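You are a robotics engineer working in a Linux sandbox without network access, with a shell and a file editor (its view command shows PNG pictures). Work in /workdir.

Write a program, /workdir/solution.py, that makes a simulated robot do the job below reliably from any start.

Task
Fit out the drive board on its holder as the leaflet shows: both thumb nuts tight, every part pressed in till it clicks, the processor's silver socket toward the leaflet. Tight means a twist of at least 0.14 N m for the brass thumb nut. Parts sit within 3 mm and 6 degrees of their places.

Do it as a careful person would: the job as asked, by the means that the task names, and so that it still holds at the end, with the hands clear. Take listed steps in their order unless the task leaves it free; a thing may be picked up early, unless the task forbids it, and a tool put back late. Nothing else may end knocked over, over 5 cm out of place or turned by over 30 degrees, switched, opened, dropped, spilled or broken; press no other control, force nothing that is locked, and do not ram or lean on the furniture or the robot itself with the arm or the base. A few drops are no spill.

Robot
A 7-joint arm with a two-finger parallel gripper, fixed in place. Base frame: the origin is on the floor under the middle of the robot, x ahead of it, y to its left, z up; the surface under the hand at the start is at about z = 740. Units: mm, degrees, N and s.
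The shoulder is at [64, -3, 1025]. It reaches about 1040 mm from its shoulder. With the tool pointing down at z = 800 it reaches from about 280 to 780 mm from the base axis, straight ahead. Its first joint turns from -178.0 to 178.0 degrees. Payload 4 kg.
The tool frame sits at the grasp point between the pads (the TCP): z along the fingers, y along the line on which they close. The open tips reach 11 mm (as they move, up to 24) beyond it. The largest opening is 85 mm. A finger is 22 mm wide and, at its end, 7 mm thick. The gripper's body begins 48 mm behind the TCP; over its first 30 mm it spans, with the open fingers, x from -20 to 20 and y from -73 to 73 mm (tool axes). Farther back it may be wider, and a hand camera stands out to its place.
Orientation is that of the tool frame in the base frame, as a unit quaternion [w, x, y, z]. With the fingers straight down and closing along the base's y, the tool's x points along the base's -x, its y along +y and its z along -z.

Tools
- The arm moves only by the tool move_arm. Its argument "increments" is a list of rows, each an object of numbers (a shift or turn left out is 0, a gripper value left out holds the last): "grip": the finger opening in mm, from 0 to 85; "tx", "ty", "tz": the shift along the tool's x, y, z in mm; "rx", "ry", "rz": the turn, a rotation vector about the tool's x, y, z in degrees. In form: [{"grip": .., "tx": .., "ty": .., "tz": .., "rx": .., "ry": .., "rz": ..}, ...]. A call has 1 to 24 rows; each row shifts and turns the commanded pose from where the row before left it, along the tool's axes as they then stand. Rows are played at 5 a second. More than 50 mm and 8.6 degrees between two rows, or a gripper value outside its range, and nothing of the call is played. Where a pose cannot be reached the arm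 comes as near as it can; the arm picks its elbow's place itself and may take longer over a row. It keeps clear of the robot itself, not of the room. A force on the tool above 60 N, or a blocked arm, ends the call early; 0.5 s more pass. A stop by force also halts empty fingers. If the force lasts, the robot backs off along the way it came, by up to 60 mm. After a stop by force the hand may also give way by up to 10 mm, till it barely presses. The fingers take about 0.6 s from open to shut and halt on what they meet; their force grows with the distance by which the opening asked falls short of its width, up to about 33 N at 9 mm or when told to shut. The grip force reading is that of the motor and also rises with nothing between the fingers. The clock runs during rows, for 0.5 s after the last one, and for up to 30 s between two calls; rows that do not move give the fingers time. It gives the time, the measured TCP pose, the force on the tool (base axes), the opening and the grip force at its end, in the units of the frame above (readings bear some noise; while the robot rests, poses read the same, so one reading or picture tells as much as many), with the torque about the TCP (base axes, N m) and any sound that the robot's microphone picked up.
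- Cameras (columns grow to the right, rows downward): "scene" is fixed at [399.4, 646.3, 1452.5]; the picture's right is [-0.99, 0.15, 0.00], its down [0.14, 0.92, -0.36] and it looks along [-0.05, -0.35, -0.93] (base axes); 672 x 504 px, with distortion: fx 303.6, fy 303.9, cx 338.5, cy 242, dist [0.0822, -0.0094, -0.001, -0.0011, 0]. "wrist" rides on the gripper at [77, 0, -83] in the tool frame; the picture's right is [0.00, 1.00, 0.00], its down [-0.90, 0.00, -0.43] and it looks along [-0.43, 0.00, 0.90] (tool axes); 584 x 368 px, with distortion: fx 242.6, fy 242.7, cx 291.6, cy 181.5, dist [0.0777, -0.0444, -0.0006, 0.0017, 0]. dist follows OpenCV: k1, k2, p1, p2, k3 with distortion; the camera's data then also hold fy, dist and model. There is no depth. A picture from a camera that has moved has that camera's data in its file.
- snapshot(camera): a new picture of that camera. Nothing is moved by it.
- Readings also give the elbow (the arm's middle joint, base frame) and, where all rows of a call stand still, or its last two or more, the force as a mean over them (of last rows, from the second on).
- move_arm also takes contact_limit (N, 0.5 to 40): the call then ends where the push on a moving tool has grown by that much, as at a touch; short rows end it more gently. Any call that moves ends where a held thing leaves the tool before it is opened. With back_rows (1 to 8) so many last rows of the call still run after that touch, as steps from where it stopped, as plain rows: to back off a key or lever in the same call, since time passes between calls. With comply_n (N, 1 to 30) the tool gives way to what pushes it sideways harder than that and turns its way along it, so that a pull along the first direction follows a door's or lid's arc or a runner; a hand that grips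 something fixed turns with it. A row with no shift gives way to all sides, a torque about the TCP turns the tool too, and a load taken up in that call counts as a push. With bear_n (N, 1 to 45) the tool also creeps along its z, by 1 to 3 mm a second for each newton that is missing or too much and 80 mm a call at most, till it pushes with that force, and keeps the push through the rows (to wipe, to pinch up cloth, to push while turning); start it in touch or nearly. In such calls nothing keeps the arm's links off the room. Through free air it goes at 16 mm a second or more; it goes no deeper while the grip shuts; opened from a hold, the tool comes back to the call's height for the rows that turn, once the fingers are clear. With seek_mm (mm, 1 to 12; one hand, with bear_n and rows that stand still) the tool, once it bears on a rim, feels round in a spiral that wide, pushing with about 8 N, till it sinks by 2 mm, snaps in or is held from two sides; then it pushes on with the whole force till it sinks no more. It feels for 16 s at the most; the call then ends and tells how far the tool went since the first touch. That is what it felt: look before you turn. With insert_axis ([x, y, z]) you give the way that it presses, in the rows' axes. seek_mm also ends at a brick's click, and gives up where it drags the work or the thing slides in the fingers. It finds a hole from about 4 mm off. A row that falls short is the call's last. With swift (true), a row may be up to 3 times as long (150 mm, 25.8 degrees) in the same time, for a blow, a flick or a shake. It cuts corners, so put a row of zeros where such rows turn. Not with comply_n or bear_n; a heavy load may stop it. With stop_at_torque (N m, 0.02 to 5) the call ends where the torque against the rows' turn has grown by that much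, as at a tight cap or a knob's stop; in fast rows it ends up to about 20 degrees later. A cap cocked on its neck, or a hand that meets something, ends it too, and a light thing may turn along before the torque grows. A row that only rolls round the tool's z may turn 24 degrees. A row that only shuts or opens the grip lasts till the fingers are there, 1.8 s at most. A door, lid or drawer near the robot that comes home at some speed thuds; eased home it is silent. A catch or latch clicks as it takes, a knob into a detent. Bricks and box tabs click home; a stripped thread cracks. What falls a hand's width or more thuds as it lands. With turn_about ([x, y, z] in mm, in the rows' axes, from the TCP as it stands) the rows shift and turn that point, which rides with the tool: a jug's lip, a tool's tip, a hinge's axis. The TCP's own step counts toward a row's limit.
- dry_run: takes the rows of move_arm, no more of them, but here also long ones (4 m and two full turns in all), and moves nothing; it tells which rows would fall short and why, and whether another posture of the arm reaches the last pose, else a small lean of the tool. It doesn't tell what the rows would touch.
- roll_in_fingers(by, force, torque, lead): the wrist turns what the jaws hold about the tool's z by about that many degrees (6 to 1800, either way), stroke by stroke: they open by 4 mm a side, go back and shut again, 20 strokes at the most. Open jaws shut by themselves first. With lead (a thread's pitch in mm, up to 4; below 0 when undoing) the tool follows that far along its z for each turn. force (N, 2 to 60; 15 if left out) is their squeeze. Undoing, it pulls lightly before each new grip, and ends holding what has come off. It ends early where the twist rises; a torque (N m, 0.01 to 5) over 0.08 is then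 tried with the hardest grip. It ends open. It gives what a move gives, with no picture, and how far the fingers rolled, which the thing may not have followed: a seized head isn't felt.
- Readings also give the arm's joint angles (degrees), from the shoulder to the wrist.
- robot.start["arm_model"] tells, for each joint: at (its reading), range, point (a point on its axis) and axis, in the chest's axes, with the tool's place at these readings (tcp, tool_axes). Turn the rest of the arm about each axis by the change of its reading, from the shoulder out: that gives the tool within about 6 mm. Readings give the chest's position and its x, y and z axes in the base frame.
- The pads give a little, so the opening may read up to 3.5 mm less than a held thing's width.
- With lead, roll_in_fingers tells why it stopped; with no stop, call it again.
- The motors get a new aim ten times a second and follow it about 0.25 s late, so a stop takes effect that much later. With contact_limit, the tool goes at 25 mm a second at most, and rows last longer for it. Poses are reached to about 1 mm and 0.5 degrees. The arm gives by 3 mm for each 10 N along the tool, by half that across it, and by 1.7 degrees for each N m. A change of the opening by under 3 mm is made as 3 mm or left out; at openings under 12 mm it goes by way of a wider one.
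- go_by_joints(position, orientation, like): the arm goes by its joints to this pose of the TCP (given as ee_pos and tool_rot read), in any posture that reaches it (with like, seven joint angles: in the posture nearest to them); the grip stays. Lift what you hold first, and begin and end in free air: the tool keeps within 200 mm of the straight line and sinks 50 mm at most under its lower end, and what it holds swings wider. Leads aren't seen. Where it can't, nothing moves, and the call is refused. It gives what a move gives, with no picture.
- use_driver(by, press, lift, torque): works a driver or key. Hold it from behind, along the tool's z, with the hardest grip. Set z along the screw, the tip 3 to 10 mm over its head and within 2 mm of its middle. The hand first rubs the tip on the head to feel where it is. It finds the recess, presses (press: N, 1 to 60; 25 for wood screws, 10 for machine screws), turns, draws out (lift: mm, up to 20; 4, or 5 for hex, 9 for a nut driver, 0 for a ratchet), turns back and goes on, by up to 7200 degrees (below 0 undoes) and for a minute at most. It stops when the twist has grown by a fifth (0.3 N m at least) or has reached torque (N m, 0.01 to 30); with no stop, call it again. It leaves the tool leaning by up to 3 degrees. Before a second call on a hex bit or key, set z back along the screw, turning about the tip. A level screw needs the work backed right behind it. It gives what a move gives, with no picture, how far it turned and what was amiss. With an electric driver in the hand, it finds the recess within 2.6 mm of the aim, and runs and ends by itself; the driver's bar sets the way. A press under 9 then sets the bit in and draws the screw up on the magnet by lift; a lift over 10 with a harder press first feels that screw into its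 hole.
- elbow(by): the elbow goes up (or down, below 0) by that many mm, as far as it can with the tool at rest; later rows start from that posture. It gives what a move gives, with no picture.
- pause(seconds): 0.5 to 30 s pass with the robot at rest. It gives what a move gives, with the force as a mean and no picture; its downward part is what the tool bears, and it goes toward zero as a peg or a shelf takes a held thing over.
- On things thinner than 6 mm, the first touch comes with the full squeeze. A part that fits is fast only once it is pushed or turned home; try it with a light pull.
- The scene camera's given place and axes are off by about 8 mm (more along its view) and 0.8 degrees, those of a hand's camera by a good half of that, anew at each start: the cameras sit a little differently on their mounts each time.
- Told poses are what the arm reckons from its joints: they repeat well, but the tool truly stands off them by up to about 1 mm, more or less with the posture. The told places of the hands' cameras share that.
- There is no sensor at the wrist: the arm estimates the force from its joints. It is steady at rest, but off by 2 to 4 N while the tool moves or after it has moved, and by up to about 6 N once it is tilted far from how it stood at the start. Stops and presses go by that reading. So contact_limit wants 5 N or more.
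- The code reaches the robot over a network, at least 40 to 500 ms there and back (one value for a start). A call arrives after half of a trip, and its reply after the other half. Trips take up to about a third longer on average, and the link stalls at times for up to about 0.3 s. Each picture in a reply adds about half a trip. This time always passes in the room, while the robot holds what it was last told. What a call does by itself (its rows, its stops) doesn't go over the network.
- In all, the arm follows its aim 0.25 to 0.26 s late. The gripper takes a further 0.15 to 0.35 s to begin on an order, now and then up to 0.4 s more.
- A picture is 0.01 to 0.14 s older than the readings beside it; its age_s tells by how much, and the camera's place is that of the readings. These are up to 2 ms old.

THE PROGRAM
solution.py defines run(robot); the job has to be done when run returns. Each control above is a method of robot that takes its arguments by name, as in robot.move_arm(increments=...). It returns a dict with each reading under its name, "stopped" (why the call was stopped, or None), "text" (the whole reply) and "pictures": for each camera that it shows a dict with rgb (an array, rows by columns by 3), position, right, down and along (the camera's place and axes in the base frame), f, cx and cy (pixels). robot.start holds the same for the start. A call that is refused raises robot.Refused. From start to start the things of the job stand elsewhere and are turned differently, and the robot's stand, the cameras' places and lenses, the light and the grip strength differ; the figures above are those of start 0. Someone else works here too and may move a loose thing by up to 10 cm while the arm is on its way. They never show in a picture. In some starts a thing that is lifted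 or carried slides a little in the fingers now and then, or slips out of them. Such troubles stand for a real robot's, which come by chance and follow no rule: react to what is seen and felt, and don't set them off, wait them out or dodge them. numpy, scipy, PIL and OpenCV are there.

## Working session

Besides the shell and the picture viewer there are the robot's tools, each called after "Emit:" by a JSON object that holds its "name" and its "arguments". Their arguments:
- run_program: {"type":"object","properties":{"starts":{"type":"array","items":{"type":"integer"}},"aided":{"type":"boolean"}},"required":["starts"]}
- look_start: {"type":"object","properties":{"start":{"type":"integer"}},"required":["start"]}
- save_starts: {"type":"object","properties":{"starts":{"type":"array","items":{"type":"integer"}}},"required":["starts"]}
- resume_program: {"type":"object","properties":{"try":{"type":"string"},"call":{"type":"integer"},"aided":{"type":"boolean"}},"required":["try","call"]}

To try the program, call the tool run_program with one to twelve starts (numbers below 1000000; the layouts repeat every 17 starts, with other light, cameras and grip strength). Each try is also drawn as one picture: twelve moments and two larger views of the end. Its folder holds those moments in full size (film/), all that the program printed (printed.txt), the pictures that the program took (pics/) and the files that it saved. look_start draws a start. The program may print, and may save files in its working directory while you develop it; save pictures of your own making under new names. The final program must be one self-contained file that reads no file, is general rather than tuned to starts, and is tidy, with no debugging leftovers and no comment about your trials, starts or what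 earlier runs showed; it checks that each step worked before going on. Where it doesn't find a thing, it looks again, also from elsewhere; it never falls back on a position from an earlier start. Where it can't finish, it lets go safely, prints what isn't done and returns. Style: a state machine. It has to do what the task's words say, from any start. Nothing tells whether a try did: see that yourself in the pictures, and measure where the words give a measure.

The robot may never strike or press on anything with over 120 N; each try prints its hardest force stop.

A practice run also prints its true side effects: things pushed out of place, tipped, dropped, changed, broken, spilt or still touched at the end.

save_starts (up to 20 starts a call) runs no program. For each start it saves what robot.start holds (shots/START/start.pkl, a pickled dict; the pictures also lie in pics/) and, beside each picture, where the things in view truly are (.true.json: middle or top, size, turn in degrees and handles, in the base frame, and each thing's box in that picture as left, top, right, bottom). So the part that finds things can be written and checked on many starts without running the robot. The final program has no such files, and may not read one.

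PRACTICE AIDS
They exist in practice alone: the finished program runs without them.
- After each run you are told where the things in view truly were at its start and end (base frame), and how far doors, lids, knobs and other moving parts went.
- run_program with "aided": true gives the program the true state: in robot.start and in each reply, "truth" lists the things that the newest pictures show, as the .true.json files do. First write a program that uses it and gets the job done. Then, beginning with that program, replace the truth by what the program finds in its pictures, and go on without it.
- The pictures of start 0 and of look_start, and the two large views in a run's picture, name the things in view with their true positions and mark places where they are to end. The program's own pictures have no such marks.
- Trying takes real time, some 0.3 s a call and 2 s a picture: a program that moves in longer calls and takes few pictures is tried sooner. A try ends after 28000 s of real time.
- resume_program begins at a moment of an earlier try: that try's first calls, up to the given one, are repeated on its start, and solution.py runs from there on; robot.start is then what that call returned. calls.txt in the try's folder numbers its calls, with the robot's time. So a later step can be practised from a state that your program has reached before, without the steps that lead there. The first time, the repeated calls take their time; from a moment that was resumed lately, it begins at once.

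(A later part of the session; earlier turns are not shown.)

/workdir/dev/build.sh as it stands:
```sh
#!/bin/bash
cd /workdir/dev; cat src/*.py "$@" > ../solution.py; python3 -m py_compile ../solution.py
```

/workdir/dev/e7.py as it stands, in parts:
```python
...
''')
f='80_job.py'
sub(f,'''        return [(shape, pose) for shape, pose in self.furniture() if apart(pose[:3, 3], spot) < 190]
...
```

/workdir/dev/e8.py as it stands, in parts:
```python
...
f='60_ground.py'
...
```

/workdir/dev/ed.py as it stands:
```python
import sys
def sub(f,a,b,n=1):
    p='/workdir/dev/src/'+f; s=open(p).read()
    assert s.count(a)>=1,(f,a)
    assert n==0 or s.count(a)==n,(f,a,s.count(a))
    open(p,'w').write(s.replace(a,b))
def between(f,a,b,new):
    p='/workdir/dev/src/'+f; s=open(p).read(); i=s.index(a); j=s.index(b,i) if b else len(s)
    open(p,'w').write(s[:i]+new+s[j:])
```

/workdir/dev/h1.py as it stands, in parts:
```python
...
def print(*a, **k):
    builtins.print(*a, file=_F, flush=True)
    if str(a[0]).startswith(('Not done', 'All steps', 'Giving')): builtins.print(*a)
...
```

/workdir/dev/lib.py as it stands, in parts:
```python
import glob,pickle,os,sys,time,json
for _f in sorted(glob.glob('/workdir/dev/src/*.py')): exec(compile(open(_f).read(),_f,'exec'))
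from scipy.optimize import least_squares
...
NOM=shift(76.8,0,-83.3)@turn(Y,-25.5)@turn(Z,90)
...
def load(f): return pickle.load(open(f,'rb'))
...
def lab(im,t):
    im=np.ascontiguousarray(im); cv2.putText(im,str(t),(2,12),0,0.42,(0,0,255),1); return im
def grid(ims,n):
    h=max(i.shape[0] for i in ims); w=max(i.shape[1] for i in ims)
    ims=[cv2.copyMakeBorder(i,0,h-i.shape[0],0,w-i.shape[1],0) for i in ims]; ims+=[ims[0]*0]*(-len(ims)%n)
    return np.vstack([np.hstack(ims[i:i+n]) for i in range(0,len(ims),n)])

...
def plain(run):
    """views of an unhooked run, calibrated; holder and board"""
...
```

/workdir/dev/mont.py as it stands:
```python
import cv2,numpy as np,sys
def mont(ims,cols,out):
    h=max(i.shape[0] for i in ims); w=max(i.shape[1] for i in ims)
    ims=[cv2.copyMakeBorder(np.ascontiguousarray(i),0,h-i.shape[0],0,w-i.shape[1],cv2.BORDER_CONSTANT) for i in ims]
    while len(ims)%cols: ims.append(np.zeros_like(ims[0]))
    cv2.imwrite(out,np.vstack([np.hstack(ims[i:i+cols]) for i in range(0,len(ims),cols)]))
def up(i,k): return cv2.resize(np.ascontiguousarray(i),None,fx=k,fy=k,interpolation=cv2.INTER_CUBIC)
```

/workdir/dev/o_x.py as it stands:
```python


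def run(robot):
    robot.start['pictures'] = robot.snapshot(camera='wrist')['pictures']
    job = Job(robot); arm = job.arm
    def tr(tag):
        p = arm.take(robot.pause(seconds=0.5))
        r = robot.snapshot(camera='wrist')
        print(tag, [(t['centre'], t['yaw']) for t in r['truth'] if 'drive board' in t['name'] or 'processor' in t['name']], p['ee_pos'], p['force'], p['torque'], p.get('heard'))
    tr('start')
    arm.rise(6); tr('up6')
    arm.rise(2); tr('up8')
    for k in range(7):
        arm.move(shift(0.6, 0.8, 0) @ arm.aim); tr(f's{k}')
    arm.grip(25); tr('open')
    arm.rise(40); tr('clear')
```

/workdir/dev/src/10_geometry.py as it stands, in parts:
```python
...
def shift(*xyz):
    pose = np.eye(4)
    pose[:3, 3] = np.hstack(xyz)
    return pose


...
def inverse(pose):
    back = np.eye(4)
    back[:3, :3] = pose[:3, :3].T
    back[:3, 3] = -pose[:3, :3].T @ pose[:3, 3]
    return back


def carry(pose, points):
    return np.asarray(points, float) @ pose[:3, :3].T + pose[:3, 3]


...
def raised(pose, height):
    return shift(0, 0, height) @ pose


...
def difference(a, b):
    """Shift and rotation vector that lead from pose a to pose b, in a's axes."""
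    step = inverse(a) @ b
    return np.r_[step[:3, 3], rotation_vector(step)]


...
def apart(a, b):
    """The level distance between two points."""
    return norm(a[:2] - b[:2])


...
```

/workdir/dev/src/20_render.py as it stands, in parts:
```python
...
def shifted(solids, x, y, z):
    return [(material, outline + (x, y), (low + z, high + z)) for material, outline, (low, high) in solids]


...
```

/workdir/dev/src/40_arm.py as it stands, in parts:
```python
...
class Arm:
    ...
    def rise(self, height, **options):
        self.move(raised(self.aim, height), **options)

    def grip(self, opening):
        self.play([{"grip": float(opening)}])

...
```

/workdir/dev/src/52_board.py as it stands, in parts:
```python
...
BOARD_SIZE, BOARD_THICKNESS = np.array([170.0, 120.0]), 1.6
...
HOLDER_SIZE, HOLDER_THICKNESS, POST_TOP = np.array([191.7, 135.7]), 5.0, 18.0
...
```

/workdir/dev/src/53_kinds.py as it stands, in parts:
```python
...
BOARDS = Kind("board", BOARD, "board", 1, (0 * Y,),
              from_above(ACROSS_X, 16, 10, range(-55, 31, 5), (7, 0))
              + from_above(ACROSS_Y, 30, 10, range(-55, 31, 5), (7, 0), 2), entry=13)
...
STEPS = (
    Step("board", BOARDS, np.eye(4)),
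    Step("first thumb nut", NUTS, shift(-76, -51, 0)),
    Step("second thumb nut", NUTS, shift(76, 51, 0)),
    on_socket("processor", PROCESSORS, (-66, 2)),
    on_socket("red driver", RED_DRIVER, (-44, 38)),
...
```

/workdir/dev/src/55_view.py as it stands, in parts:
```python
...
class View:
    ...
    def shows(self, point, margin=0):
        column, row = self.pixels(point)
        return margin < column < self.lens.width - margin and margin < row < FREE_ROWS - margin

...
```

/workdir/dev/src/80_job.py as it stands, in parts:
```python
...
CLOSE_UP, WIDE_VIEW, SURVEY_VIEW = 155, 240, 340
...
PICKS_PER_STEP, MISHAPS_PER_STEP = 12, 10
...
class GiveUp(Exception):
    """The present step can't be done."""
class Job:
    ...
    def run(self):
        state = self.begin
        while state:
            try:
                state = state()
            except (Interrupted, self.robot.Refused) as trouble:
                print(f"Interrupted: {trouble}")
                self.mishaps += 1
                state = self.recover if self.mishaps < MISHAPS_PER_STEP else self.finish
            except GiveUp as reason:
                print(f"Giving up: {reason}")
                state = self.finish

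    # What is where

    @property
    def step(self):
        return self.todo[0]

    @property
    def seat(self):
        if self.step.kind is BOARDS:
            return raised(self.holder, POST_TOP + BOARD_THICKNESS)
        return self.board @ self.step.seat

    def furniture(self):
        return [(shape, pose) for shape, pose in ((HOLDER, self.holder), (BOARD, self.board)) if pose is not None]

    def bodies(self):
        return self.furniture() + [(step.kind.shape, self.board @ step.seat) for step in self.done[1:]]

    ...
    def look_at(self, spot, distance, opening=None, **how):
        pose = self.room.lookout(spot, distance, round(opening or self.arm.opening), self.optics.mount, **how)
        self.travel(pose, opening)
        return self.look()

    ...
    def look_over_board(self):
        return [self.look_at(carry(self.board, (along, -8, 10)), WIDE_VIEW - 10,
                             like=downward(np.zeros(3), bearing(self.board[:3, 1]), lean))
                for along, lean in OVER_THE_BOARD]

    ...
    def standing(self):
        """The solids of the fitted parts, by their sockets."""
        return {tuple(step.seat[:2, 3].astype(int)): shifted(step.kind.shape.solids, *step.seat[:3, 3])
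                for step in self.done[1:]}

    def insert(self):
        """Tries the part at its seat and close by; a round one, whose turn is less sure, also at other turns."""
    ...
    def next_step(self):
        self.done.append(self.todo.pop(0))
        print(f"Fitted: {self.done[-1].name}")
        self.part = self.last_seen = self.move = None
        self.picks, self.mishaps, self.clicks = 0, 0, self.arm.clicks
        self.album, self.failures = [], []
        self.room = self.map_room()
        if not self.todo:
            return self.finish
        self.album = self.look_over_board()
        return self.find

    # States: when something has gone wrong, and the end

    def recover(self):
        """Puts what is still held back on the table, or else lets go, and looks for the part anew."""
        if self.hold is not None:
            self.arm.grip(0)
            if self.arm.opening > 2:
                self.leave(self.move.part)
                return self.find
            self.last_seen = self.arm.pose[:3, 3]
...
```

```bash
cd /workdir/dev; cp -r src src_old12; cat > /tmp/e.py <<'E'
import sys; sys.path.insert(0,'/workdir/dev')
from ed import *
sub('80_job.py','''                state = self.recover if self.mishaps < MISHAPS_PER_STEP else self.finish
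''','''                state = self.recover if self.todo and self.mishaps < MISHAPS_PER_STEP else self.finish
''')
sub('80_job.py','''    @property
    def seat(self):
        if self.step.kind is BOARDS:
            return raised(self.holder, POST_TOP + BOARD_THICKNESS)
        return self.board @ self.step.seat
''','''    @property
    def board_seat(self):
        return raised(self.holder, POST_TOP + BOARD_THICKNESS)

    @property
    def seat(self):
        return self.board_seat if self.step.kind is BOARDS else self.board @ self.step.seat
''')
sub('80_job.py','''        if not self.todo:
            return self.finish
        self.album = self.look_over_board()
        return self.find
''','''        if not self.todo:
            return self.inspect
        self.album = self.look_over_board()
        return self.find

    def inspect(self):
        """Looks whether all the pressing has left the board in its place."""
        view = self.look_at(self.board[:3, 3], WIDE_VIEW - 40)
        board, _ = locate_board(view, self.board, (3, 3, 0.5, 0.1, 0.1, 2), self.standing(), searches=(8, 4, 2.5))
        if apart(board[:3, 3], self.board_seat[:3, 3]) > 2.7:
            self.todo.append(self.done[0])
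            raise GiveUp("the board has shifted on its holder")
        return self.finish
''')
E
python3 /tmp/e.py; cat > t74.py <<'E'
from lib import *
o=pickle.load(open('/tmp/cal_072_start3018.pkl','rb')); f=lambda T:'np.array(%s)'%np.round(T,6).tolist()
V,H,B=plain('072_start3018')
open('o_x.py','w').write(f'''

_lb = locate_board
def locate_board(view, guess, *a, **k):
    r = _lb(view, guess, *a, **k); print(difference(guess, r[0]).round(2), r[1]); return r
def _begin(self):
    self.arm.grip(25); self.arm.rise(70)
    self.holder, self.board = {f(H)}, {f(B)}
    self.optics.mount = self.optics.told_mount @ {f(inverse(NOM)@o[0])}
    self.done, self.todo = list(STEPS[:-1]), list(STEPS[-1:])
    self.ground.clutter[:] = False; self.ground.leaflet = self.holder @ shift(0, 205, 0)
    return self.next_step
Job.begin = _begin
_run2 = run
def run(robot):
    robot.start['pictures'] = robot.snapshot(camera='wrist')['pictures']
    _run2(robot)
''')
E
python3 t74.py; ./build.sh o_x.py
```

```text
(no output)
```

Emit:
{"name": "resume_program", "arguments": {"try": "072_start3018", "call": 934}}

```text
start 3018: the program ran to its end; ended at 2236 s after 10 calls; force stops 0; side effects: none; picture: runs/076_start3018/film.png
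truly, at the start (base frame, mm): green drive board middle [555.0, 431.0, 754.0], turned 162.0 degrees; brass thumb nut middle [439.0, 23.0, 747.0], turned -42.0 degrees; brass thumb nut middle [748.0, 203.0, 747.0], turned -116.0 degrees; blue processor module middle [592.0, 23.0, 747.0], turned -96.0 degrees; red motor driver middle [494.0, -12.0, 747.0], turned 96.0 degrees; purple motor driver middle [727.0, -79.0, 747.0], turned 63.0 degrees; white motor driver middle [500.0, 177.0, 747.0], turned 145.0 degrees; orange relay middle [439.0, 252.0, 748.0], turned -156.0 degrees; round buzzer middle [692.0, 41.0, 749.0], turned 11.0 degrees; yellow fuse middle [635.0, -50.0, 742.0], turned 175.0 degrees; green terminal block middle [770.0, 66.0, 746.0], turned -25.0 degrees; green terminal block middle [507.0, 59.0, 746.0], turned -169.0 degrees; grey speed knob middle [774.0, 362.0, 748.0], turned -151.0 degrees; small gripper middle [565.0, -155.0, 801.0], turned -90.0 degrees; grey fuse stand middle [740.0, 120.0, 744.0], turned -90.0 degrees; wooden gripper stand middle [565.0, -155.0, 786.0], turned -90.0 degrees
truly, at the end (base frame, mm): green drive board middle [616.0, 194.0, 771.0], turned -88.0 degrees; brass thumb nut middle [671.0, 119.0, 767.0], turned 54.0 degrees; brass thumb nut middle [569.0, 271.0, 767.0], turned 96.0 degrees; blue processor module middle [617.0, 260.0, 768.0], turned -88.0 degrees; red motor driver middle [653.0, 239.0, 772.0], turned -88.0 degrees; purple motor driver middle [654.0, 199.0, 772.0], turned 92.0 degrees; white motor driver middle [655.0, 159.0, 772.0], turned 92.0 degrees; orange relay middle [616.0, 152.0, 772.0], turned -89.0 degrees; round buzzer middle [615.0, 224.0, 770.0], turned -89.0 degrees; yellow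 fuse middle [616.0, 122.0, 771.0], turned -87.0 degrees; green terminal block middle [571.0, 225.0, 772.0], turned -88.0 degrees; green terminal block middle [572.0, 189.0, 772.0], turned 92.0 degrees; grey speed knob middle [575.0, 151.0, 774.0], turned 179.0 degrees
Fitted: knob
[ 0.38 -4.33 -0.48  0.07  0.04  1.5 ] 0.6966292134831461
Giving up: the board has shifted on its holder
Not done: board
```

```bash
cd /workdir/dev; ./build.sh; cat > t75.py <<'E'
from lib import *
for s in range(3013+int(sys.argv[1]),3025,2):
    V,H,B=plain(f'072_start{s}'); st={tuple(x.seat[:2,3].astype(int)): shifted(x.kind.shape.solids,*x.seat[:3,3]) for x in STEPS[1:-1]}
    out=[]
    for i in range(V.n-40,V.n):
        v=V[i]
        if all(v.shows(carry(B,np.array([x,y,0.])),0) for x in (-85,85) for y in (-60,60)):
            p,sh=locate_board(v,B,(3,3,.5,.1,.1,2),st,searches=(8,4,2.5)); out.append(round(float(apart(p[:3,3],B[:3,3])),1))
    print(s,out[-6:],flush=True)
E
(OMP_NUM_THREADS=1 timeout 400 python3 t75.py 0 > o1.txt 2>&1 &  OMP_NUM_THREADS=1 timeout 400 python3 t75.py 1 > o2.txt 2>&1; wait); grep -hv "^cal" o1.txt o2.txt | sort
```

```text
3013 [0.7, 1.1, 0.8, 0.8, 1.3, 0.9]
3014 [0.9, 0.6, 0.9, 1.3, 0.9, 1.1]
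3015 [0.3, 0.1, 0.4, 0.3, 0.4, 0.4]
3016 [1.2, 1.2, 1.1, 1.4, 1.0, 1.2]
3017 [0.9, 1.1, 0.7, 1.1, 1.3, 0.4]
3018 [1.1, 1.2, 1.1, 1.2, 1.0, 1.0]
3019 [0.8, 1.1, 0.8, 0.8, 1.4, 1.0]
3020 [0.7, 1.2, 0.6, 0.7, 1.2, 0.6]
3021 [0.8, 0.8, 1.1, 0.6, 0.6, 0.8]
3022 [0.8, 1.3, 1.0, 1.2, 1.2, 1.0]
3023 [0.8, 0.7, 0.5, 0.8, 0.7, 0.5]
3024 [0.8, 0.9, 0.7, 1.0, 0.8, 0.9]
```

```bash
cd /workdir/dev; ./build.sh; cp ../solution.py final_v4.py; awk 'length>120' ../solution.py; grep -n -i "trial\|debug\|todo:\|truth\|open(\|pickle\|imwrite\|hook\|earlier run\|start [0-9]" ../solution.py; head -32 ../solution.py; grep -n "print(" ../solution.py; python3 - <<'E'
import ast,re
s=open('/workdir/solution.py').read(); t=ast.parse(s)
names=[n.name for n in ast.walk(t) if isinstance(n,(ast.FunctionDef,ast.ClassDef))]+[x.id for n in t.body if isinstance(n,ast.Assign) for tg in n.targets for x in ast.walk(tg) if isinstance(x,ast.Name)]
print('unused',[n for n in set(names) if len(re.findall(r'\b'+n+r'\b',s))<2])
E
wc -l ../solution.py
```

```text
2446:        if not self.todo:
"""Fits out the drive board on its holder as the leaflet shows.

The wrist camera surveys the table and is calibrated on the holder. Then each of the leaflet's steps goes through the
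states of Job: find the part, plan, pick it up (setting it down again till it lies right for fitting), align, insert,
and lay, tighten or press it. A step counts once the board is seen on its posts, the nut takes its torque, or the part
has clicked. A mishap leads to the state recover, and from there to a new search for the part.
"""
import contextlib
import functools
import itertools
from collections import namedtuple

import cv2
import numpy as np
from scipy import ndimage
from scipy.spatial.transform import Rotation

# ---------------------------------------------------------------------------
# Geometry. Poses are 4 x 4 matrices; lengths are in mm and angles in degrees.
# ---------------------------------------------------------------------------

X, Y, Z = np.eye(3)


def shift(*xyz):
    pose = np.eye(4)
    pose[:3, 3] = np.hstack(xyz)
    return pose


def turn(axis, degrees=1.0):
    pose = np.eye(4)
1009:    def footprint(self, shape, pose):
1016:        for outline, _ in self.footprint(shape, pose):
1148:        tops = [entry for shape, pose in bodies for entry in self.footprint(shape, pose)]
1892:                print(f"Interrupted: {trouble}")
1896:                print(f"Giving up: {reason}")
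2441:        print(f"Fitted: {self.done[-1].name}")
2514:            print(f"Interrupted: {trouble}")
2515:        print("Not done: " + ", ".join(step.name for step in self.todo) if self.todo else "All steps are done.")
unused []
2519 ../solution.py
```

Emit:
{"name": "run_program", "arguments": {"starts": [3025,3026,3027,3028,3029,3030,3031,3032,3033,3034,3035,3036]}}

```text
start 3025: the program ran to its end; ended at 2325 s after 985 calls; force stops 0; side effects: none; picture: runs/077_start3025/film.png
truly, at the start (base frame, mm): green drive board middle [490.0, 375.0, 754.0], turned 55.0 degrees; brass thumb nut middle [498.0, -90.0, 747.0], turned -107.0 degrees; brass thumb nut middle [468.0, 193.0, 747.0], turned -84.0 degrees; blue processor module middle [772.0, 5.0, 747.0], turned -102.0 degrees; red motor driver middle [546.0, 20.0, 747.0], turned -133.0 degrees; purple motor driver middle [667.0, -1.0, 747.0], turned 131.0 degrees; white motor driver middle [685.0, 369.0, 747.0], turned -55.0 degrees; orange relay middle [667.0, -89.0, 748.0], turned 149.0 degrees; round buzzer middle [742.0, -125.0, 749.0], turned 13.0 degrees; yellow fuse middle [755.0, 218.0, 742.0], turned -70.0 degrees; green terminal block middle [747.0, 146.0, 746.0], turned 83.0 degrees; green terminal block middle [580.0, -99.0, 746.0], turned -126.0 degrees; grey speed knob middle [594.0, -24.0, 748.0], turned -143.0 degrees; small gripper middle [565.0, -205.0, 801.0], turned -90.0 degrees; wooden gripper stand middle [565.0, -205.0, 786.0], turned -90.0 degrees; grey fuse stand middle [740.0, 70.0, 744.0], turned -90.0 degrees
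truly, at the end (base frame, mm): green drive board middle [619.0, 146.0, 772.0], turned -90.0 degrees; brass thumb nut middle [569.0, 221.0, 767.0], turned -85.0 degrees; brass thumb nut middle [671.0, 69.0, 767.0], turned 85.0 degrees; blue processor module middle [622.0, 212.0, 769.0], turned -90.0 degrees; red motor driver middle [657.0, 190.0, 773.0], turned 91.0 degrees; purple motor driver middle [657.0, 150.0, 773.0], turned 90.0 degrees; white motor driver middle [657.0, 110.0, 773.0], turned 91.0 degrees; orange relay middle [618.0, 104.0, 773.0], turned 90.0 degrees; round buzzer middle [619.0, 176.0, 771.0], turned -89.0 degrees; yellow fuse middle [618.0, 74.0, 772.0], turned 90.0 degrees; green terminal block middle [575.0, 178.0, 773.0], turned -90.0 degrees; green terminal block middle [575.0, 142.0, 773.0], turned 90.0 degrees; grey speed knob middle [577.0, 104.0, 775.0], turned -98.0 degrees
truly, parts that move: flat brown box lid flap turns from 90 (shut) to 0 (open) degrees: 0 at the start, 0 to 0 on the way, 0 at the end; flat brown box right lid wing turns from 90 (shut) to 0 (open) degrees: 0 at the start, 0 to 0 on the way, 0 at the end
Fitted: board
Interrupted: the first thumb nut has slid in the fingers
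Interrupted: the first thumb nut has slid in the fingers
Fitted: first thumb nut
Fitted: second thumb nut
Fitted: processor
Fitted: red driver
Fitted: purple driver
Fitted: white driver
Interrupted: stopped in row 24: the held thing left the tool; the commanded pose is now the measured one
Interrupted: stopped in row 23: the held thing left the tool; the commanded pose is now the measured one
Fitted: buzzer
Fitted: relay
Interrupted: stopped in row 6: the held thing left the tool; the commanded pose is now the measured one
Fitted: fuse
Fitted: first terminal block
Interrupted: the fingers did not close on the second terminal block
Fitted: second terminal block
Fitted: knob
All steps are done.

start 3026: the program ran to its end; ended at 2100 s after 876 calls; force stops 0; side effects: none; picture: runs/077_start3026/film.png
truly, at the start (base frame, mm): green drive board middle [566.0, 505.0, 754.0], turned -119.0 degrees; brass thumb nut middle [700.0, 376.0, 747.0], turned 135.0 degrees; brass thumb nut middle [422.0, 102.0, 747.0], turned -146.0 degrees; blue processor module middle [446.0, 322.0, 747.0], turned -7.0 degrees; red motor driver middle [600.0, -82.0, 747.0], turned 89.0 degrees; purple motor driver middle [343.0, 4.0, 747.0], turned 10.0 degrees; white motor driver middle [767.0, -50.0, 747.0], turned 148.0 degrees; orange relay middle [435.0, 178.0, 748.0], turned 92.0 degrees; round buzzer middle [645.0, 256.0, 749.0], turned 141.0 degrees; yellow fuse middle [604.0, 44.0, 742.0], turned 67.0 degrees; green terminal block middle [579.0, 333.0, 746.0], turned -114.0 degrees; green terminal block middle [521.0, 21.0, 746.0], turned 51.0 degrees; grey speed knob middle [639.0, -82.0, 748.0], turned 28.0 degrees; grey fuse stand middle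 [690.0, 120.0, 744.0], turned -90.0 degrees; small gripper middle [515.0, -155.0, 801.0], turned -90.0 degrees
truly, at the end (base frame, mm): green drive board middle [570.0, 195.0, 772.0], turned -90.0 degrees; brass thumb nut middle [519.0, 271.0, 767.0], turned 48.0 degrees; brass thumb nut middle [621.0, 119.0, 767.0], turned -47.0 degrees; blue processor module middle [573.0, 261.0, 770.0], turned -90.0 degrees; red motor driver middle [608.0, 239.0, 773.0], turned 90.0 degrees; purple motor driver middle [608.0, 199.0, 773.0], turned 90.0 degrees; white motor driver middle [608.0, 159.0, 773.0], turned 90.0 degrees; orange relay middle [569.0, 153.0, 773.0], turned 90.0 degrees; round buzzer middle [570.0, 225.0, 771.0], turned -90.0 degrees; yellow fuse middle [569.0, 123.0, 771.0], turned -90.0 degrees; green terminal block middle [526.0, 227.0, 773.0], turned 90.0 degrees; green terminal block middle [526.0, 191.0, 773.0], turned 90.0 degrees; grey speed knob middle [528.0, 153.0, 775.0], turned 81.0 degrees; grey fuse stand middle [690.0, 120.0, 744.0], turned -90.0 degrees
truly, parts that move: flat brown box lid flap turns from 90 (shut) to 0 (open) degrees: 0 at the start, 0 to 0 on the way, 0 at the end
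Fitted: board
Interrupted: stopped in row 8: the held thing left the tool; the commanded pose is now the measured one
Interrupted: the fingers did not close on the first thumb nut
Fitted: first thumb nut
Fitted: second thumb nut
Fitted: processor
Interrupted: the red driver has slid in the fingers
Interrupted: the red driver has slid in the fingers
Fitted: red driver
Fitted: purple driver
Fitted: white driver
Fitted: buzzer
Fitted: relay
Fitted: fuse
Fitted: first terminal block
Fitted: second terminal block
Fitted: knob
All steps are done.

start 3027: the program ran to its end; ended at 1929 s after 819 calls; force stops 0; side effects: none; picture: runs/077_start3027/film.png
truly, at the start (base frame, mm): green drive board middle [473.0, 274.0, 754.0], turned -99.0 degrees; brass thumb nut middle [841.0, 381.0, 747.0], turned -128.0 degrees; brass thumb nut middle [658.0, 385.0, 747.0], turned -125.0 degrees; blue processor module middle [470.0, 136.0, 747.0], turned 13.0 degrees; red motor driver middle [750.0, 195.0, 747.0], turned -116.0 degrees; purple motor driver middle [842.0, 111.0, 747.0], turned 4.0 degrees; white motor driver middle [707.0, -84.0, 747.0], turned -45.0 degrees; orange relay middle [465.0, 67.0, 748.0], turned 35.0 degrees; round buzzer middle [500.0, 17.0, 749.0], turned 98.0 degrees; yellow fuse middle [815.0, 192.0, 742.0], turned -98.0 degrees; green terminal block middle [675.0, 35.0, 746.0], turned -142.0 degrees; green terminal block middle [634.0, -95.0, 746.0], turned -120.0 degrees; grey speed knob middle [554.0, 151.0, 748.0], turned 62.0 degrees
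truly, at the end (base frame, mm): green drive board middle [669.0, 195.0, 772.0], turned -90.0 degrees; brass thumb nut middle [619.0, 271.0, 767.0], turned -157.0 degrees; brass thumb nut middle [721.0, 119.0, 767.0], turned -50.0 degrees; blue processor module middle [672.0, 261.0, 769.0], turned -90.0 degrees; red motor driver middle [707.0, 239.0, 773.0], turned 90.0 degrees; purple motor driver middle [707.0, 199.0, 773.0], turned 90.0 degrees; white motor driver middle [707.0, 159.0, 773.0], turned 91.0 degrees; orange relay middle [668.0, 153.0, 773.0], turned -90.0 degrees; round buzzer middle [669.0, 225.0, 771.0], turned 90.0 degrees; yellow fuse middle [668.0, 123.0, 771.0], turned -90.0 degrees; green terminal block middle [625.0, 227.0, 773.0], turned -90.0 degrees; green terminal block middle [625.0, 191.0, 773.0], turned 90.0 degrees; grey speed knob middle [627.0, 153.0, 775.0], turned 106.0 degrees
truly, parts that move: flat brown box lid flap turns from 90 (shut) to 0 (open) degrees: 0 at the start, 0 to 0 on the way, 0 at the end
Fitted: board
Fitted: first thumb nut
Fitted: second thumb nut
Fitted: processor
Fitted: red driver
Fitted: purple driver
Fitted: white driver
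Fitted: buzzer
Fitted: relay
Fitted: fuse
Interrupted: stopped in row 8: the held thing left the tool; the commanded pose is now the measured one
Fitted: first terminal block
Fitted: second terminal block
Fitted: knob
All steps are done.

start 3028: the program ran to its end; ended at 2061 s after 858 calls; force stops 0; side effects: none; picture: runs/077_start3028/film.png
truly, at the start (base frame, mm): green drive board middle [533.0, 476.0, 754.0], turned 106.0 degrees; brass thumb nut middle [504.0, 205.0, 747.0], turned -150.0 degrees; brass thumb nut middle [647.0, 382.0, 747.0], turned -108.0 degrees; blue processor module middle [542.0, 44.0, 747.0], turned 89.0 degrees; red motor driver middle [715.0, 170.0, 747.0], turned 86.0 degrees; purple motor driver middle [749.0, 12.0, 747.0], turned -121.0 degrees; white motor driver middle [506.0, 282.0, 747.0], turned -129.0 degrees; orange relay middle [418.0, 16.0, 748.0], turned -49.0 degrees; round buzzer middle [390.0, 207.0, 749.0], turned -133.0 degrees; yellow fuse middle [607.0, -90.0, 742.0], turned 59.0 degrees; green terminal block middle [589.0, -35.0, 746.0], turned 101.0 degrees; green terminal block middle [762.0, 206.0, 746.0], turned 147.0 degrees; grey speed knob middle [797.0, 354.0, 748.0], turned -120.0 degrees
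truly, at the end (base frame, mm): green drive board middle [619.0, 194.0, 772.0], turned -90.0 degrees; brass thumb nut middle [569.0, 271.0, 767.0], turned 140.0 degrees; brass thumb nut middle [671.0, 119.0, 767.0], turned -119.0 degrees; blue processor module middle [622.0, 260.0, 769.0], turned -90.0 degrees; red motor driver middle [657.0, 238.0, 773.0], turned 90.0 degrees; purple motor driver middle [657.0, 198.0, 773.0], turned 91.0 degrees; white motor driver middle [657.0, 158.0, 773.0], turned 91.0 degrees; orange relay middle [618.0, 152.0, 773.0], turned 90.0 degrees; round buzzer middle [619.0, 224.0, 771.0], turned 92.0 degrees; yellow fuse middle [618.0, 122.0, 772.0], turned -90.0 degrees; green terminal block middle [575.0, 190.0, 773.0], turned -90.0 degrees; green terminal block middle [575.0, 226.0, 773.0], turned 90.0 degrees; grey speed knob middle [577.0, 152.0, 775.0], turned -75.0 degrees
truly, parts that move: flat brown box lid flap turns from 90 (shut) to 0 (open) degrees: 0 at the start, 0 to 0 on the way, 0 at the end
Fitted: board
Fitted: first thumb nut
Fitted: second thumb nut
Fitted: processor
Fitted: red driver
Fitted: purple driver
Fitted: white driver
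Fitted: buzzer
Fitted: relay
Fitted: fuse
Fitted: first terminal block
Fitted: second terminal block
Fitted: knob
All steps are done.

start 3029: the program ran to its end; ended at 2157 s after 831 calls; force stops 0; side effects: none; picture: runs/077_start3029/film.png
truly, at the start (base frame, mm): green drive board middle [738.0, 369.0, 754.0], turned 51.0 degrees; brass thumb nut middle [829.0, -62.0, 747.0], turned 134.0 degrees; brass thumb nut middle [510.0, 157.0, 747.0], turned -115.0 degrees; blue processor module middle [505.0, 22.0, 747.0], turned -99.0 degrees; red motor driver middle [760.0, -39.0, 747.0], turned 106.0 degrees; purple motor driver middle [755.0, 228.0, 747.0], turned 111.0 degrees; white motor driver middle [577.0, -73.0, 747.0], turned 154.0 degrees; orange relay middle [651.0, -112.0, 748.0], turned -95.0 degrees; round buzzer middle [540.0, 108.0, 749.0], turned 31.0 degrees; yellow fuse middle [771.0, 133.0, 742.0], turned 108.0 degrees; green terminal block middle [604.0, -159.0, 746.0], turned 103.0 degrees; green terminal block middle [519.0, -124.0, 746.0], turned 54.0 degrees; grey speed knob middle [465.0, -54.0, 748.0], turned 88.0 degrees; grey fuse stand middle [790.0, 20.0, 744.0], turned -90.0 degrees
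truly, at the end (base frame, mm): green drive board middle [669.0, 95.0, 772.0], turned -90.0 degrees; brass thumb nut middle [721.0, 19.0, 767.0], turned -13.0 degrees; brass thumb nut middle [619.0, 171.0, 767.0], turned -107.0 degrees; blue processor module middle [672.0, 161.0, 769.0], turned -90.0 degrees; red motor driver middle [707.0, 139.0, 773.0], turned 90.0 degrees; purple motor driver middle [707.0, 99.0, 773.0], turned 90.0 degrees; white motor driver middle [707.0, 59.0, 773.0], turned 90.0 degrees; orange relay middle [668.0, 53.0, 773.0], turned -90.0 degrees; round buzzer middle [669.0, 125.0, 771.0], turned -87.0 degrees; yellow fuse middle [668.0, 23.0, 772.0], turned -90.0 degrees; green terminal block middle [625.0, 127.0, 773.0], turned -89.0 degrees; green terminal block middle [625.0, 91.0, 773.0], turned 90.0 degrees; grey speed knob middle [627.0, 53.0, 775.0], turned 178.0 degrees
truly, parts that move: flat brown box lid flap turns from 90 (shut) to 0 (open) degrees: 0 at the start, 0 to 0 on the way, 0 at the end; flat brown box right lid wing turns from 90 (shut) to 0 (open) degrees: 0 at the start, 0 to 0 on the way, 0 at the end; flat brown box lid turns from 90 (shut) to 0 (open) degrees: 0 at the start, 0 to 0 on the way, 0 at the end
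Fitted: board
Fitted: first thumb nut
Fitted: second thumb nut
Fitted: processor
Fitted: red driver
Fitted: purple driver
Interrupted: the white driver has slid in the fingers
Fitted: white driver
Fitted: buzzer
Fitted: relay
Fitted: fuse
Fitted: first terminal block
Fitted: second terminal block
Fitted: knob
All steps are done.

start 3030: the program ran to its end; ended at 1738 s after 762 calls; force stops 0; side effects: none; picture: runs/077_start3030/film.png
truly, at the start (base frame, mm): green drive board middle [702.0, 347.0, 754.0], turned 19.0 degrees; brass thumb nut middle [598.0, 137.0, 747.0], turned 127.0 degrees; brass thumb nut middle [836.0, 317.0, 747.0], turned 91.0 degrees; blue processor module middle [754.0, -35.0, 747.0], turned 161.0 degrees; red motor driver middle [550.0, 15.0, 747.0], turned 73.0 degrees; purple motor driver middle [573.0, 73.0, 747.0], turned -79.0 degrees; white motor driver middle [632.0, -25.0, 747.0], turned 137.0 degrees; orange relay middle [625.0, -110.0, 748.0], turned 4.0 degrees; round buzzer middle [659.0, 36.0, 749.0], turned -56.0 degrees; yellow fuse middle [707.0, -122.0, 742.0], turned 21.0 degrees; green terminal block middle [837.0, -25.0, 746.0], turned 45.0 degrees; green terminal block middle [868.0, 125.0, 746.0], turned -149.0 degrees; grey speed knob middle [686.0, -45.0, 748.0], turned -124.0 degrees
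truly, at the end (base frame, mm): green drive board middle [719.0, 145.0, 772.0], turned -90.0 degrees; brass thumb nut middle [771.0, 69.0, 767.0], turned -145.0 degrees; brass thumb nut middle [669.0, 221.0, 767.0], turned 96.0 degrees; blue processor module middle [722.0, 211.0, 769.0], turned -90.0 degrees; red motor driver middle [757.0, 189.0, 773.0], turned 90.0 degrees; purple motor driver middle [757.0, 149.0, 773.0], turned 91.0 degrees; white motor driver middle [757.0, 109.0, 773.0], turned 91.0 degrees; orange relay middle [718.0, 103.0, 773.0], turned -90.0 degrees; round buzzer middle [719.0, 175.0, 771.0], turned 90.0 degrees; yellow fuse middle [718.0, 73.0, 771.0], turned -90.0 degrees; green terminal block middle [675.0, 177.0, 773.0], turned -90.0 degrees; green terminal block middle [675.0, 141.0, 773.0], turned -90.0 degrees; grey speed knob middle [677.0, 103.0, 775.0], turned -80.0 degrees
truly, parts that move: flat brown box lid flap turns from 90 (shut) to 0 (open) degrees: 0 at the start, 0 to 0 on the way, 0 at the end
Interrupted: the fingers did not close on the board
Fitted: board
Fitted: first thumb nut
Fitted: second thumb nut
Fitted: processor
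Fitted: red driver
Fitted: purple driver
Fitted: white driver
Fitted: buzzer
Fitted: relay
Fitted: fuse
Fitted: first terminal block
Fitted: second terminal block
Fitted: knob
All steps are done.

start 3031: the program ran to its end; ended at 2154 s after 996 calls; force stops 0; side effects: none; picture: runs/077_start3031/film.png
truly, at the start (base frame, mm): green drive board middle [752.0, 486.0, 754.0], turned 30.0 degrees; brass thumb nut middle [462.0, 184.0, 747.0], turned 46.0 degrees; brass thumb nut middle [550.0, 116.0, 747.0], turned -68.0 degrees; blue processor module middle [475.0, 128.0, 747.0], turned -20.0 degrees; red motor driver middle [720.0, 248.0, 747.0], turned 178.0 degrees; purple motor driver middle [646.0, 11.0, 747.0], turned 152.0 degrees; white motor driver middle [514.0, 379.0, 747.0], turned 166.0 degrees; orange relay middle [519.0, 243.0, 748.0], turned 46.0 degrees; round buzzer middle [524.0, 66.0, 749.0], turned 73.0 degrees; yellow fuse middle [744.0, -34.0, 742.0], turned -166.0 degrees; green terminal block middle [745.0, 111.0, 746.0], turned 100.0 degrees; green terminal block middle [595.0, 66.0, 746.0], turned 34.0 degrees; grey speed knob middle [684.0, 74.0, 748.0], turned -32.0 degrees
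truly, at the end (base frame, mm): green drive board middle [619.0, 245.0, 772.0], turned -90.0 degrees; brass thumb nut middle [569.0, 321.0, 767.0], turned 27.0 degrees; brass thumb nut middle [671.0, 169.0, 767.0], turned 11.0 degrees; blue processor module middle [622.0, 311.0, 769.0], turned -90.0 degrees; red motor driver middle [657.0, 289.0, 773.0], turned -90.0 degrees; purple motor driver middle [657.0, 249.0, 773.0], turned 90.0 degrees; white motor driver middle [657.0, 209.0, 773.0], turned 90.0 degrees; orange relay middle [618.0, 203.0, 773.0], turned -90.0 degrees; round buzzer middle [619.0, 275.0, 771.0], turned 92.0 degrees; yellow fuse middle [618.0, 173.0, 772.0], turned -90.0 degrees; green terminal block middle [575.0, 277.0, 773.0], turned -90.0 degrees; green terminal block middle [575.0, 241.0, 773.0], turned 90.0 degrees; grey speed knob middle [577.0, 203.0, 775.0], turned -77.0 degrees
Fitted: board
Fitted: first thumb nut
Fitted: second thumb nut
Fitted: processor
Fitted: red driver
Fitted: purple driver
Interrupted: the white driver has slid in the fingers
Interrupted: the white driver has slid in the fingers
Interrupted: the white driver has slid in the fingers
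Interrupted: the white driver has slid in the fingers
Interrupted: the white driver has slid in the fingers
Interrupted: the white driver has slid in the fingers
Interrupted: the white driver has slid in the fingers
Interrupted: the white driver has slid in the fingers
Fitted: white driver
Fitted: buzzer
Fitted: relay
Fitted: fuse
Interrupted: the fingers did not close on the first terminal block
Fitted: first terminal block
Fitted: second terminal block
Fitted: knob
All steps are done.

start 3032: the program ran to its end; ended at 2119 s after 861 calls; force stops 0; side effects: none; picture: runs/077_start3032/film.png
truly, at the start (base frame, mm): green drive board middle [497.0, 309.0, 754.0], turned 153.0 degrees; brass thumb nut middle [485.0, 129.0, 747.0], turned -67.0 degrees; brass thumb nut middle [749.0, 29.0, 747.0], turned 113.0 degrees; blue processor module middle [537.0, -126.0, 747.0], turned 20.0 degrees; red motor driver middle [617.0, -78.0, 747.0], turned -171.0 degrees; purple motor driver middle [744.0, -48.0, 747.0], turned 145.0 degrees; white motor driver middle [594.0, -173.0, 747.0], turned 171.0 degrees; orange relay middle [373.0, -124.0, 748.0], turned 100.0 degrees; round buzzer middle [637.0, 222.0, 749.0], turned 173.0 degrees; yellow fuse middle [725.0, 209.0, 742.0], turned 58.0 degrees; green terminal block middle [681.0, 236.0, 746.0], turned 107.0 degrees; green terminal block middle [468.0, 9.0, 746.0], turned -92.0 degrees; grey speed knob middle [607.0, -123.0, 748.0], turned -150.0 degrees
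truly, at the end (base frame, mm): green drive board middle [569.0, 95.0, 772.0], turned -90.0 degrees; brass thumb nut middle [621.0, 19.0, 767.0], turned 31.0 degrees; brass thumb nut middle [519.0, 171.0, 767.0], turned 26.0 degrees; blue processor module middle [572.0, 161.0, 769.0], turned -90.0 degrees; red motor driver middle [607.0, 139.0, 773.0], turned -90.0 degrees; purple motor driver middle [607.0, 99.0, 773.0], turned 90.0 degrees; white motor driver middle [607.0, 59.0, 773.0], turned 90.0 degrees; orange relay middle [568.0, 53.0, 773.0], turned -90.0 degrees; round buzzer middle [569.0, 125.0, 771.0], turned 88.0 degrees; yellow fuse middle [568.0, 23.0, 772.0], turned -90.0 degrees; green terminal block middle [525.0, 91.0, 773.0], turned 90.0 degrees; green terminal block middle [525.0, 127.0, 773.0], turned -90.0 degrees; grey speed knob middle [527.0, 53.0, 775.0], turned -104.0 degrees
truly, parts that move: flat brown box lid flap turns from 90 (shut) to 0 (open) degrees: 0 at the start, 0 to 0 on the way, 0 at the end; flat brown box right lid wing turns from 90 (shut) to 0 (open) degrees: 0 at the start, 0 to 0 on the way, 0 at the end; flat brown box lid turns from 90 (shut) to 0 (open) degrees: 0 at the start, 0 to 0 on the way, 0 at the end
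Fitted: board
Fitted: first thumb nut
Fitted: second thumb nut
Fitted: processor
Fitted: red driver
Fitted: purple driver
Fitted: white driver
Fitted: buzzer
Fitted: relay
Fitted: fuse
Fitted: first terminal block
Fitted: second terminal block
Fitted: knob
All steps are done.

start 3033: the program ran to its end; ended at 2300 s after 857 calls; force stops 0; side effects: none; picture: runs/077_start3033/film.png
truly, at the start (base frame, mm): green drive board middle [530.0, 345.0, 754.0], turned -40.0 degrees; brass thumb nut middle [672.0, 322.0, 747.0], turned -98.0 degrees; brass thumb nut middle [648.0, -94.0, 747.0], turned -34.0 degrees; blue processor module middle [476.0, -54.0, 747.0], turned -1.0 degrees; red motor driver middle [526.0, -50.0, 747.0], turned -11.0 degrees; purple motor driver middle [410.0, 90.0, 747.0], turned 67.0 degrees; white motor driver middle [359.0, -96.0, 747.0], turned -120.0 degrees; orange relay middle [677.0, 82.0, 748.0], turned -124.0 degrees; round buzzer middle [562.0, -190.0, 749.0], turned -167.0 degrees; yellow fuse middle [603.0, -173.0, 742.0], turned -145.0 degrees; green terminal block middle [741.0, -88.0, 746.0], turned 56.0 degrees; green terminal block middle [367.0, -26.0, 746.0], turned 51.0 degrees; grey speed knob middle [418.0, 142.0, 748.0], turned 65.0 degrees; small gripper middle [515.0, -255.0, 801.0], turned -90.0 degrees; wooden gripper stand middle [515.0, -255.0, 786.0], turned -90.0 degrees; wrist servo middle [504.0, -345.0, 772.0], turned -90.0 degrees
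truly, at the end (base frame, mm): green drive board middle [569.0, 95.0, 772.0], turned -90.0 degrees; brass thumb nut middle [621.0, 19.0, 767.0], turned -8.0 degrees; brass thumb nut middle [519.0, 171.0, 767.0], turned -127.0 degrees; blue processor module middle [572.0, 161.0, 769.0], turned -90.0 degrees; red motor driver middle [607.0, 139.0, 773.0], turned 90.0 degrees; purple motor driver middle [607.0, 99.0, 773.0], turned 90.0 degrees; white motor driver middle [607.0, 59.0, 773.0], turned 91.0 degrees; orange relay middle [568.0, 53.0, 773.0], turned -90.0 degrees; round buzzer middle [569.0, 125.0, 771.0], turned 92.0 degrees; yellow fuse middle [568.0, 23.0, 772.0], turned -90.0 degrees; green terminal block middle [525.0, 91.0, 773.0], turned 90.0 degrees; green terminal block middle [525.0, 127.0, 773.0], turned -90.0 degrees; grey speed knob middle [527.0, 53.0, 775.0], turned 109.0 degrees
truly, parts that move: flat brown box lid flap turns from 90 (shut) to 0 (open) degrees: 0 at the start, 0 to 0 on the way, 0 at the end; flat brown box right lid wing turns from 90 (shut) to 0 (open) degrees: 0 at the start, 0 to 0 on the way, 0 at the end; flat brown box lid turns from 90 (shut) to 0 (open) degrees: 0 at the start, 0 to 0 on the way, 0 at the end
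Fitted: board
Fitted: first thumb nut
Fitted: second thumb nut
Fitted: processor
Fitted: red driver
Fitted: purple driver
Fitted: white driver
Fitted: buzzer
Fitted: relay
Fitted: fuse
Fitted: first terminal block
Fitted: second terminal block
Fitted: knob
All steps are done.

start 3034: the program ran to its end; ended at 2133 s after 856 calls; force stops 0; side effects: none; picture: runs/077_start3034/film.png
truly, at the start (base frame, mm): green drive board middle [595.0, 414.0, 754.0], turned -22.0 degrees; brass thumb nut middle [731.0, -146.0, 747.0], turned 143.0 degrees; brass thumb nut middle [733.0, 76.0, 747.0], turned -118.0 degrees; blue processor module middle [471.0, -87.0, 747.0], turned 168.0 degrees; red motor driver middle [537.0, -191.0, 747.0], turned 22.0 degrees; purple motor driver middle [459.0, 78.0, 747.0], turned -109.0 degrees; white motor driver middle [720.0, 277.0, 747.0], turned 164.0 degrees; orange relay middle [573.0, 262.0, 748.0], turned 24.0 degrees; round buzzer middle [396.0, -146.0, 749.0], turned 132.0 degrees; yellow fuse middle [574.0, -76.0, 742.0], turned -172.0 degrees; green terminal block middle [530.0, -119.0, 746.0], turned -137.0 degrees; green terminal block middle [627.0, 226.0, 746.0], turned 33.0 degrees; grey speed knob middle [685.0, 207.0, 748.0], turned -126.0 degrees
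truly, at the end (base frame, mm): green drive board middle [569.0, 95.0, 772.0], turned -90.0 degrees; brass thumb nut middle [621.0, 19.0, 767.0], turned -125.0 degrees; brass thumb nut middle [519.0, 171.0, 767.0], turned 156.0 degrees; blue processor module middle [572.0, 161.0, 769.0], turned -90.0 degrees; red motor driver middle [607.0, 139.0, 773.0], turned 90.0 degrees; purple motor driver middle [607.0, 99.0, 773.0], turned 91.0 degrees; white motor driver middle [607.0, 59.0, 773.0], turned -90.0 degrees; orange relay middle [568.0, 53.0, 773.0], turned -90.0 degrees; round buzzer middle [569.0, 125.0, 771.0], turned 88.0 degrees; yellow fuse middle [568.0, 23.0, 771.0], turned -90.0 degrees; green terminal block middle [525.0, 91.0, 773.0], turned 90.0 degrees; green terminal block middle [525.0, 127.0, 773.0], turned -89.0 degrees; grey speed knob middle [527.0, 53.0, 775.0], turned -81.0 degrees
truly, parts that move: flat brown box lid flap turns from 90 (shut) to 0 (open) degrees: 0 at the start, 0 to 0 on the way, 0 at the end; flat brown box right lid wing turns from 90 (shut) to 0 (open) degrees: 0 at the start, 0 to 0 on the way, 0 at the end; flat brown box lid turns from 90 (shut) to 0 (open) degrees: 0 at the start, 0 to 0 on the way, 0 at the end
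Fitted: board
Fitted: first thumb nut
Fitted: second thumb nut
Fitted: processor
Fitted: red driver
Fitted: purple driver
Fitted: white driver
Fitted: buzzer
Fitted: relay
Fitted: fuse
Fitted: first terminal block
Fitted: second terminal block
Fitted: knob
All steps are done.

start 3035: the program ran to its end; ended at 2009 s after 824 calls; force stops 0; side effects: none; picture: runs/077_start3035/film.png
truly, at the start (base frame, mm): green drive board middle [555.0, 431.0, 754.0], turned 162.0 degrees; brass thumb nut middle [439.0, 23.0, 747.0], turned -42.0 degrees; brass thumb nut middle [748.0, 204.0, 747.0], turned -116.0 degrees; blue processor module middle [592.0, 23.0, 747.0], turned -96.0 degrees; red motor driver middle [494.0, -12.0, 747.0], turned 96.0 degrees; purple motor driver middle [727.0, -79.0, 747.0], turned 63.0 degrees; white motor driver middle [500.0, 177.0, 747.0], turned 145.0 degrees; orange relay middle [439.0, 252.0, 748.0], turned -156.0 degrees; round buzzer middle [691.0, 42.0, 749.0], turned 11.0 degrees; yellow fuse middle [635.0, -50.0, 742.0], turned 175.0 degrees; green terminal block middle [770.0, 66.0, 746.0], turned -25.0 degrees; green terminal block middle [507.0, 59.0, 746.0], turned -169.0 degrees; grey speed knob middle [774.0, 363.0, 748.0], turned -151.0 degrees; small gripper middle [565.0, -155.0, 801.0], turned -90.0 degrees; wooden gripper stand middle [565.0, -155.0, 786.0], turned -90.0 degrees; wrist servo middle [554.0, -245.0, 772.0], turned -90.0 degrees
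truly, at the end (base frame, mm): green drive board middle [619.0, 195.0, 772.0], turned -90.0 degrees; brass thumb nut middle [671.0, 119.0, 767.0], turned 155.0 degrees; brass thumb nut middle [569.0, 271.0, 767.0], turned 152.0 degrees; blue processor module middle [622.0, 261.0, 769.0], turned -90.0 degrees; red motor driver middle [657.0, 239.0, 773.0], turned 90.0 degrees; purple motor driver middle [657.0, 199.0, 773.0], turned 90.0 degrees; white motor driver middle [657.0, 159.0, 773.0], turned 90.0 degrees; orange relay middle [618.0, 153.0, 773.0], turned -90.0 degrees; round buzzer middle [619.0, 225.0, 771.0], turned -91.0 degrees; yellow fuse middle [618.0, 123.0, 771.0], turned -90.0 degrees; green terminal block middle [575.0, 191.0, 773.0], turned 90.0 degrees; green terminal block middle [575.0, 227.0, 773.0], turned -90.0 degrees; grey speed knob middle [577.0, 153.0, 775.0], turned 178.0 degrees
truly, parts that move: flat brown box lid flap turns from 90 (shut) to 0 (open) degrees: 0 at the start, 0 to 0 on the way, 0 at the end
Fitted: board
Fitted: first thumb nut
Fitted: second thumb nut
Fitted: processor
Fitted: red driver
Fitted: purple driver
Fitted: white driver
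Fitted: buzzer
Fitted: relay
Fitted: fuse
Fitted: first terminal block
Fitted: second terminal block
Fitted: knob
All steps are done.

start 3036: the program ran to its end; ended at 2006 s after 820 calls; force stops 0; side effects: none; picture: runs/077_start3036/film.png
truly, at the start (base frame, mm): green drive board middle [421.0, 302.0, 754.0], turned -13.0 degrees; brass thumb nut middle [669.0, 384.0, 747.0], turned -47.0 degrees; brass thumb nut middle [521.0, 53.0, 747.0], turned -178.0 degrees; blue processor module middle [662.0, 8.0, 747.0], turned 61.0 degrees; red motor driver middle [755.0, 175.0, 747.0], turned -49.0 degrees; purple motor driver middle [418.0, 105.0, 747.0], turned 111.0 degrees; white motor driver middle [713.0, 229.0, 747.0], turned 7.0 degrees; orange relay middle [511.0, 125.0, 748.0], turned -105.0 degrees; round buzzer middle [622.0, 285.0, 749.0], turned 150.0 degrees; yellow fuse middle [590.0, -96.0, 742.0], turned 8.0 degrees; green terminal block middle [786.0, 259.0, 746.0], turned 66.0 degrees; green terminal block middle [569.0, -8.0, 746.0], turned 90.0 degrees; grey speed knob middle [659.0, 335.0, 748.0], turned 50.0 degrees; grey fuse stand middle [740.0, 70.0, 744.0], turned -90.0 degrees
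truly, at the end (base frame, mm): green drive board middle [619.0, 144.0, 772.0], turned -90.0 degrees; brass thumb nut middle [671.0, 69.0, 767.0], turned -1.0 degrees; brass thumb nut middle [569.0, 221.0, 767.0], turned -147.0 degrees; blue processor module middle [622.0, 210.0, 769.0], turned -90.0 degrees; red motor driver middle [657.0, 188.0, 773.0], turned 91.0 degrees; purple motor driver middle [657.0, 148.0, 773.0], turned 90.0 degrees; white motor driver middle [657.0, 108.0, 773.0], turned -90.0 degrees; orange relay middle [618.0, 103.0, 773.0], turned 90.0 degrees; round buzzer middle [619.0, 174.0, 771.0], turned -90.0 degrees; yellow fuse middle [618.0, 72.0, 771.0], turned -90.0 degrees; green terminal block middle [575.0, 176.0, 773.0], turned -89.0 degrees; green terminal block middle [575.0, 140.0, 773.0], turned 91.0 degrees; grey speed knob middle [577.0, 102.0, 775.0], turned 95.0 degrees
truly, parts that move: flat brown box lid flap turns from 90 (shut) to 0 (open) degrees: 0 at the start, 0 to 0 on the way, 0 at the end; flat brown box right lid wing turns from 90 (shut) to 0 (open) degrees: 0 at the start, 0 to 0 on the way, 0 at the end
Fitted: board
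Fitted: first thumb nut
Fitted: second thumb nut
Fitted: processor
Fitted: red driver
Fitted: purple driver
Interrupted: stopped in row 20: the held thing left the tool; the commanded pose is now the measured one
Fitted: white driver
Fitted: buzzer
Fitted: relay
Fitted: fuse
Fitted: first terminal block
Fitted: second terminal block
Fitted: knob
All steps are done.
```

```bash
cd /workdir/dev; cat > t76.py <<'E'
from lib import *
F=sorted(glob.glob('/workdir/runs/077_start3031/pics/*_wrist.png'),key=lambda f:int(os.path.basename(f).split('_')[0]))
ims=[]
for i,f in enumerate(F):
    if 62<=i<134:
        im=cv2.imread(f); ims.append(lab(cv2.resize(im[170:330,222:362],None,fx=.9,fy=.9),i))
cv2.imwrite('/tmp/a.png',grid(ims,12)); print(len(F))
E
python3 t76.py
```

```text
195
```

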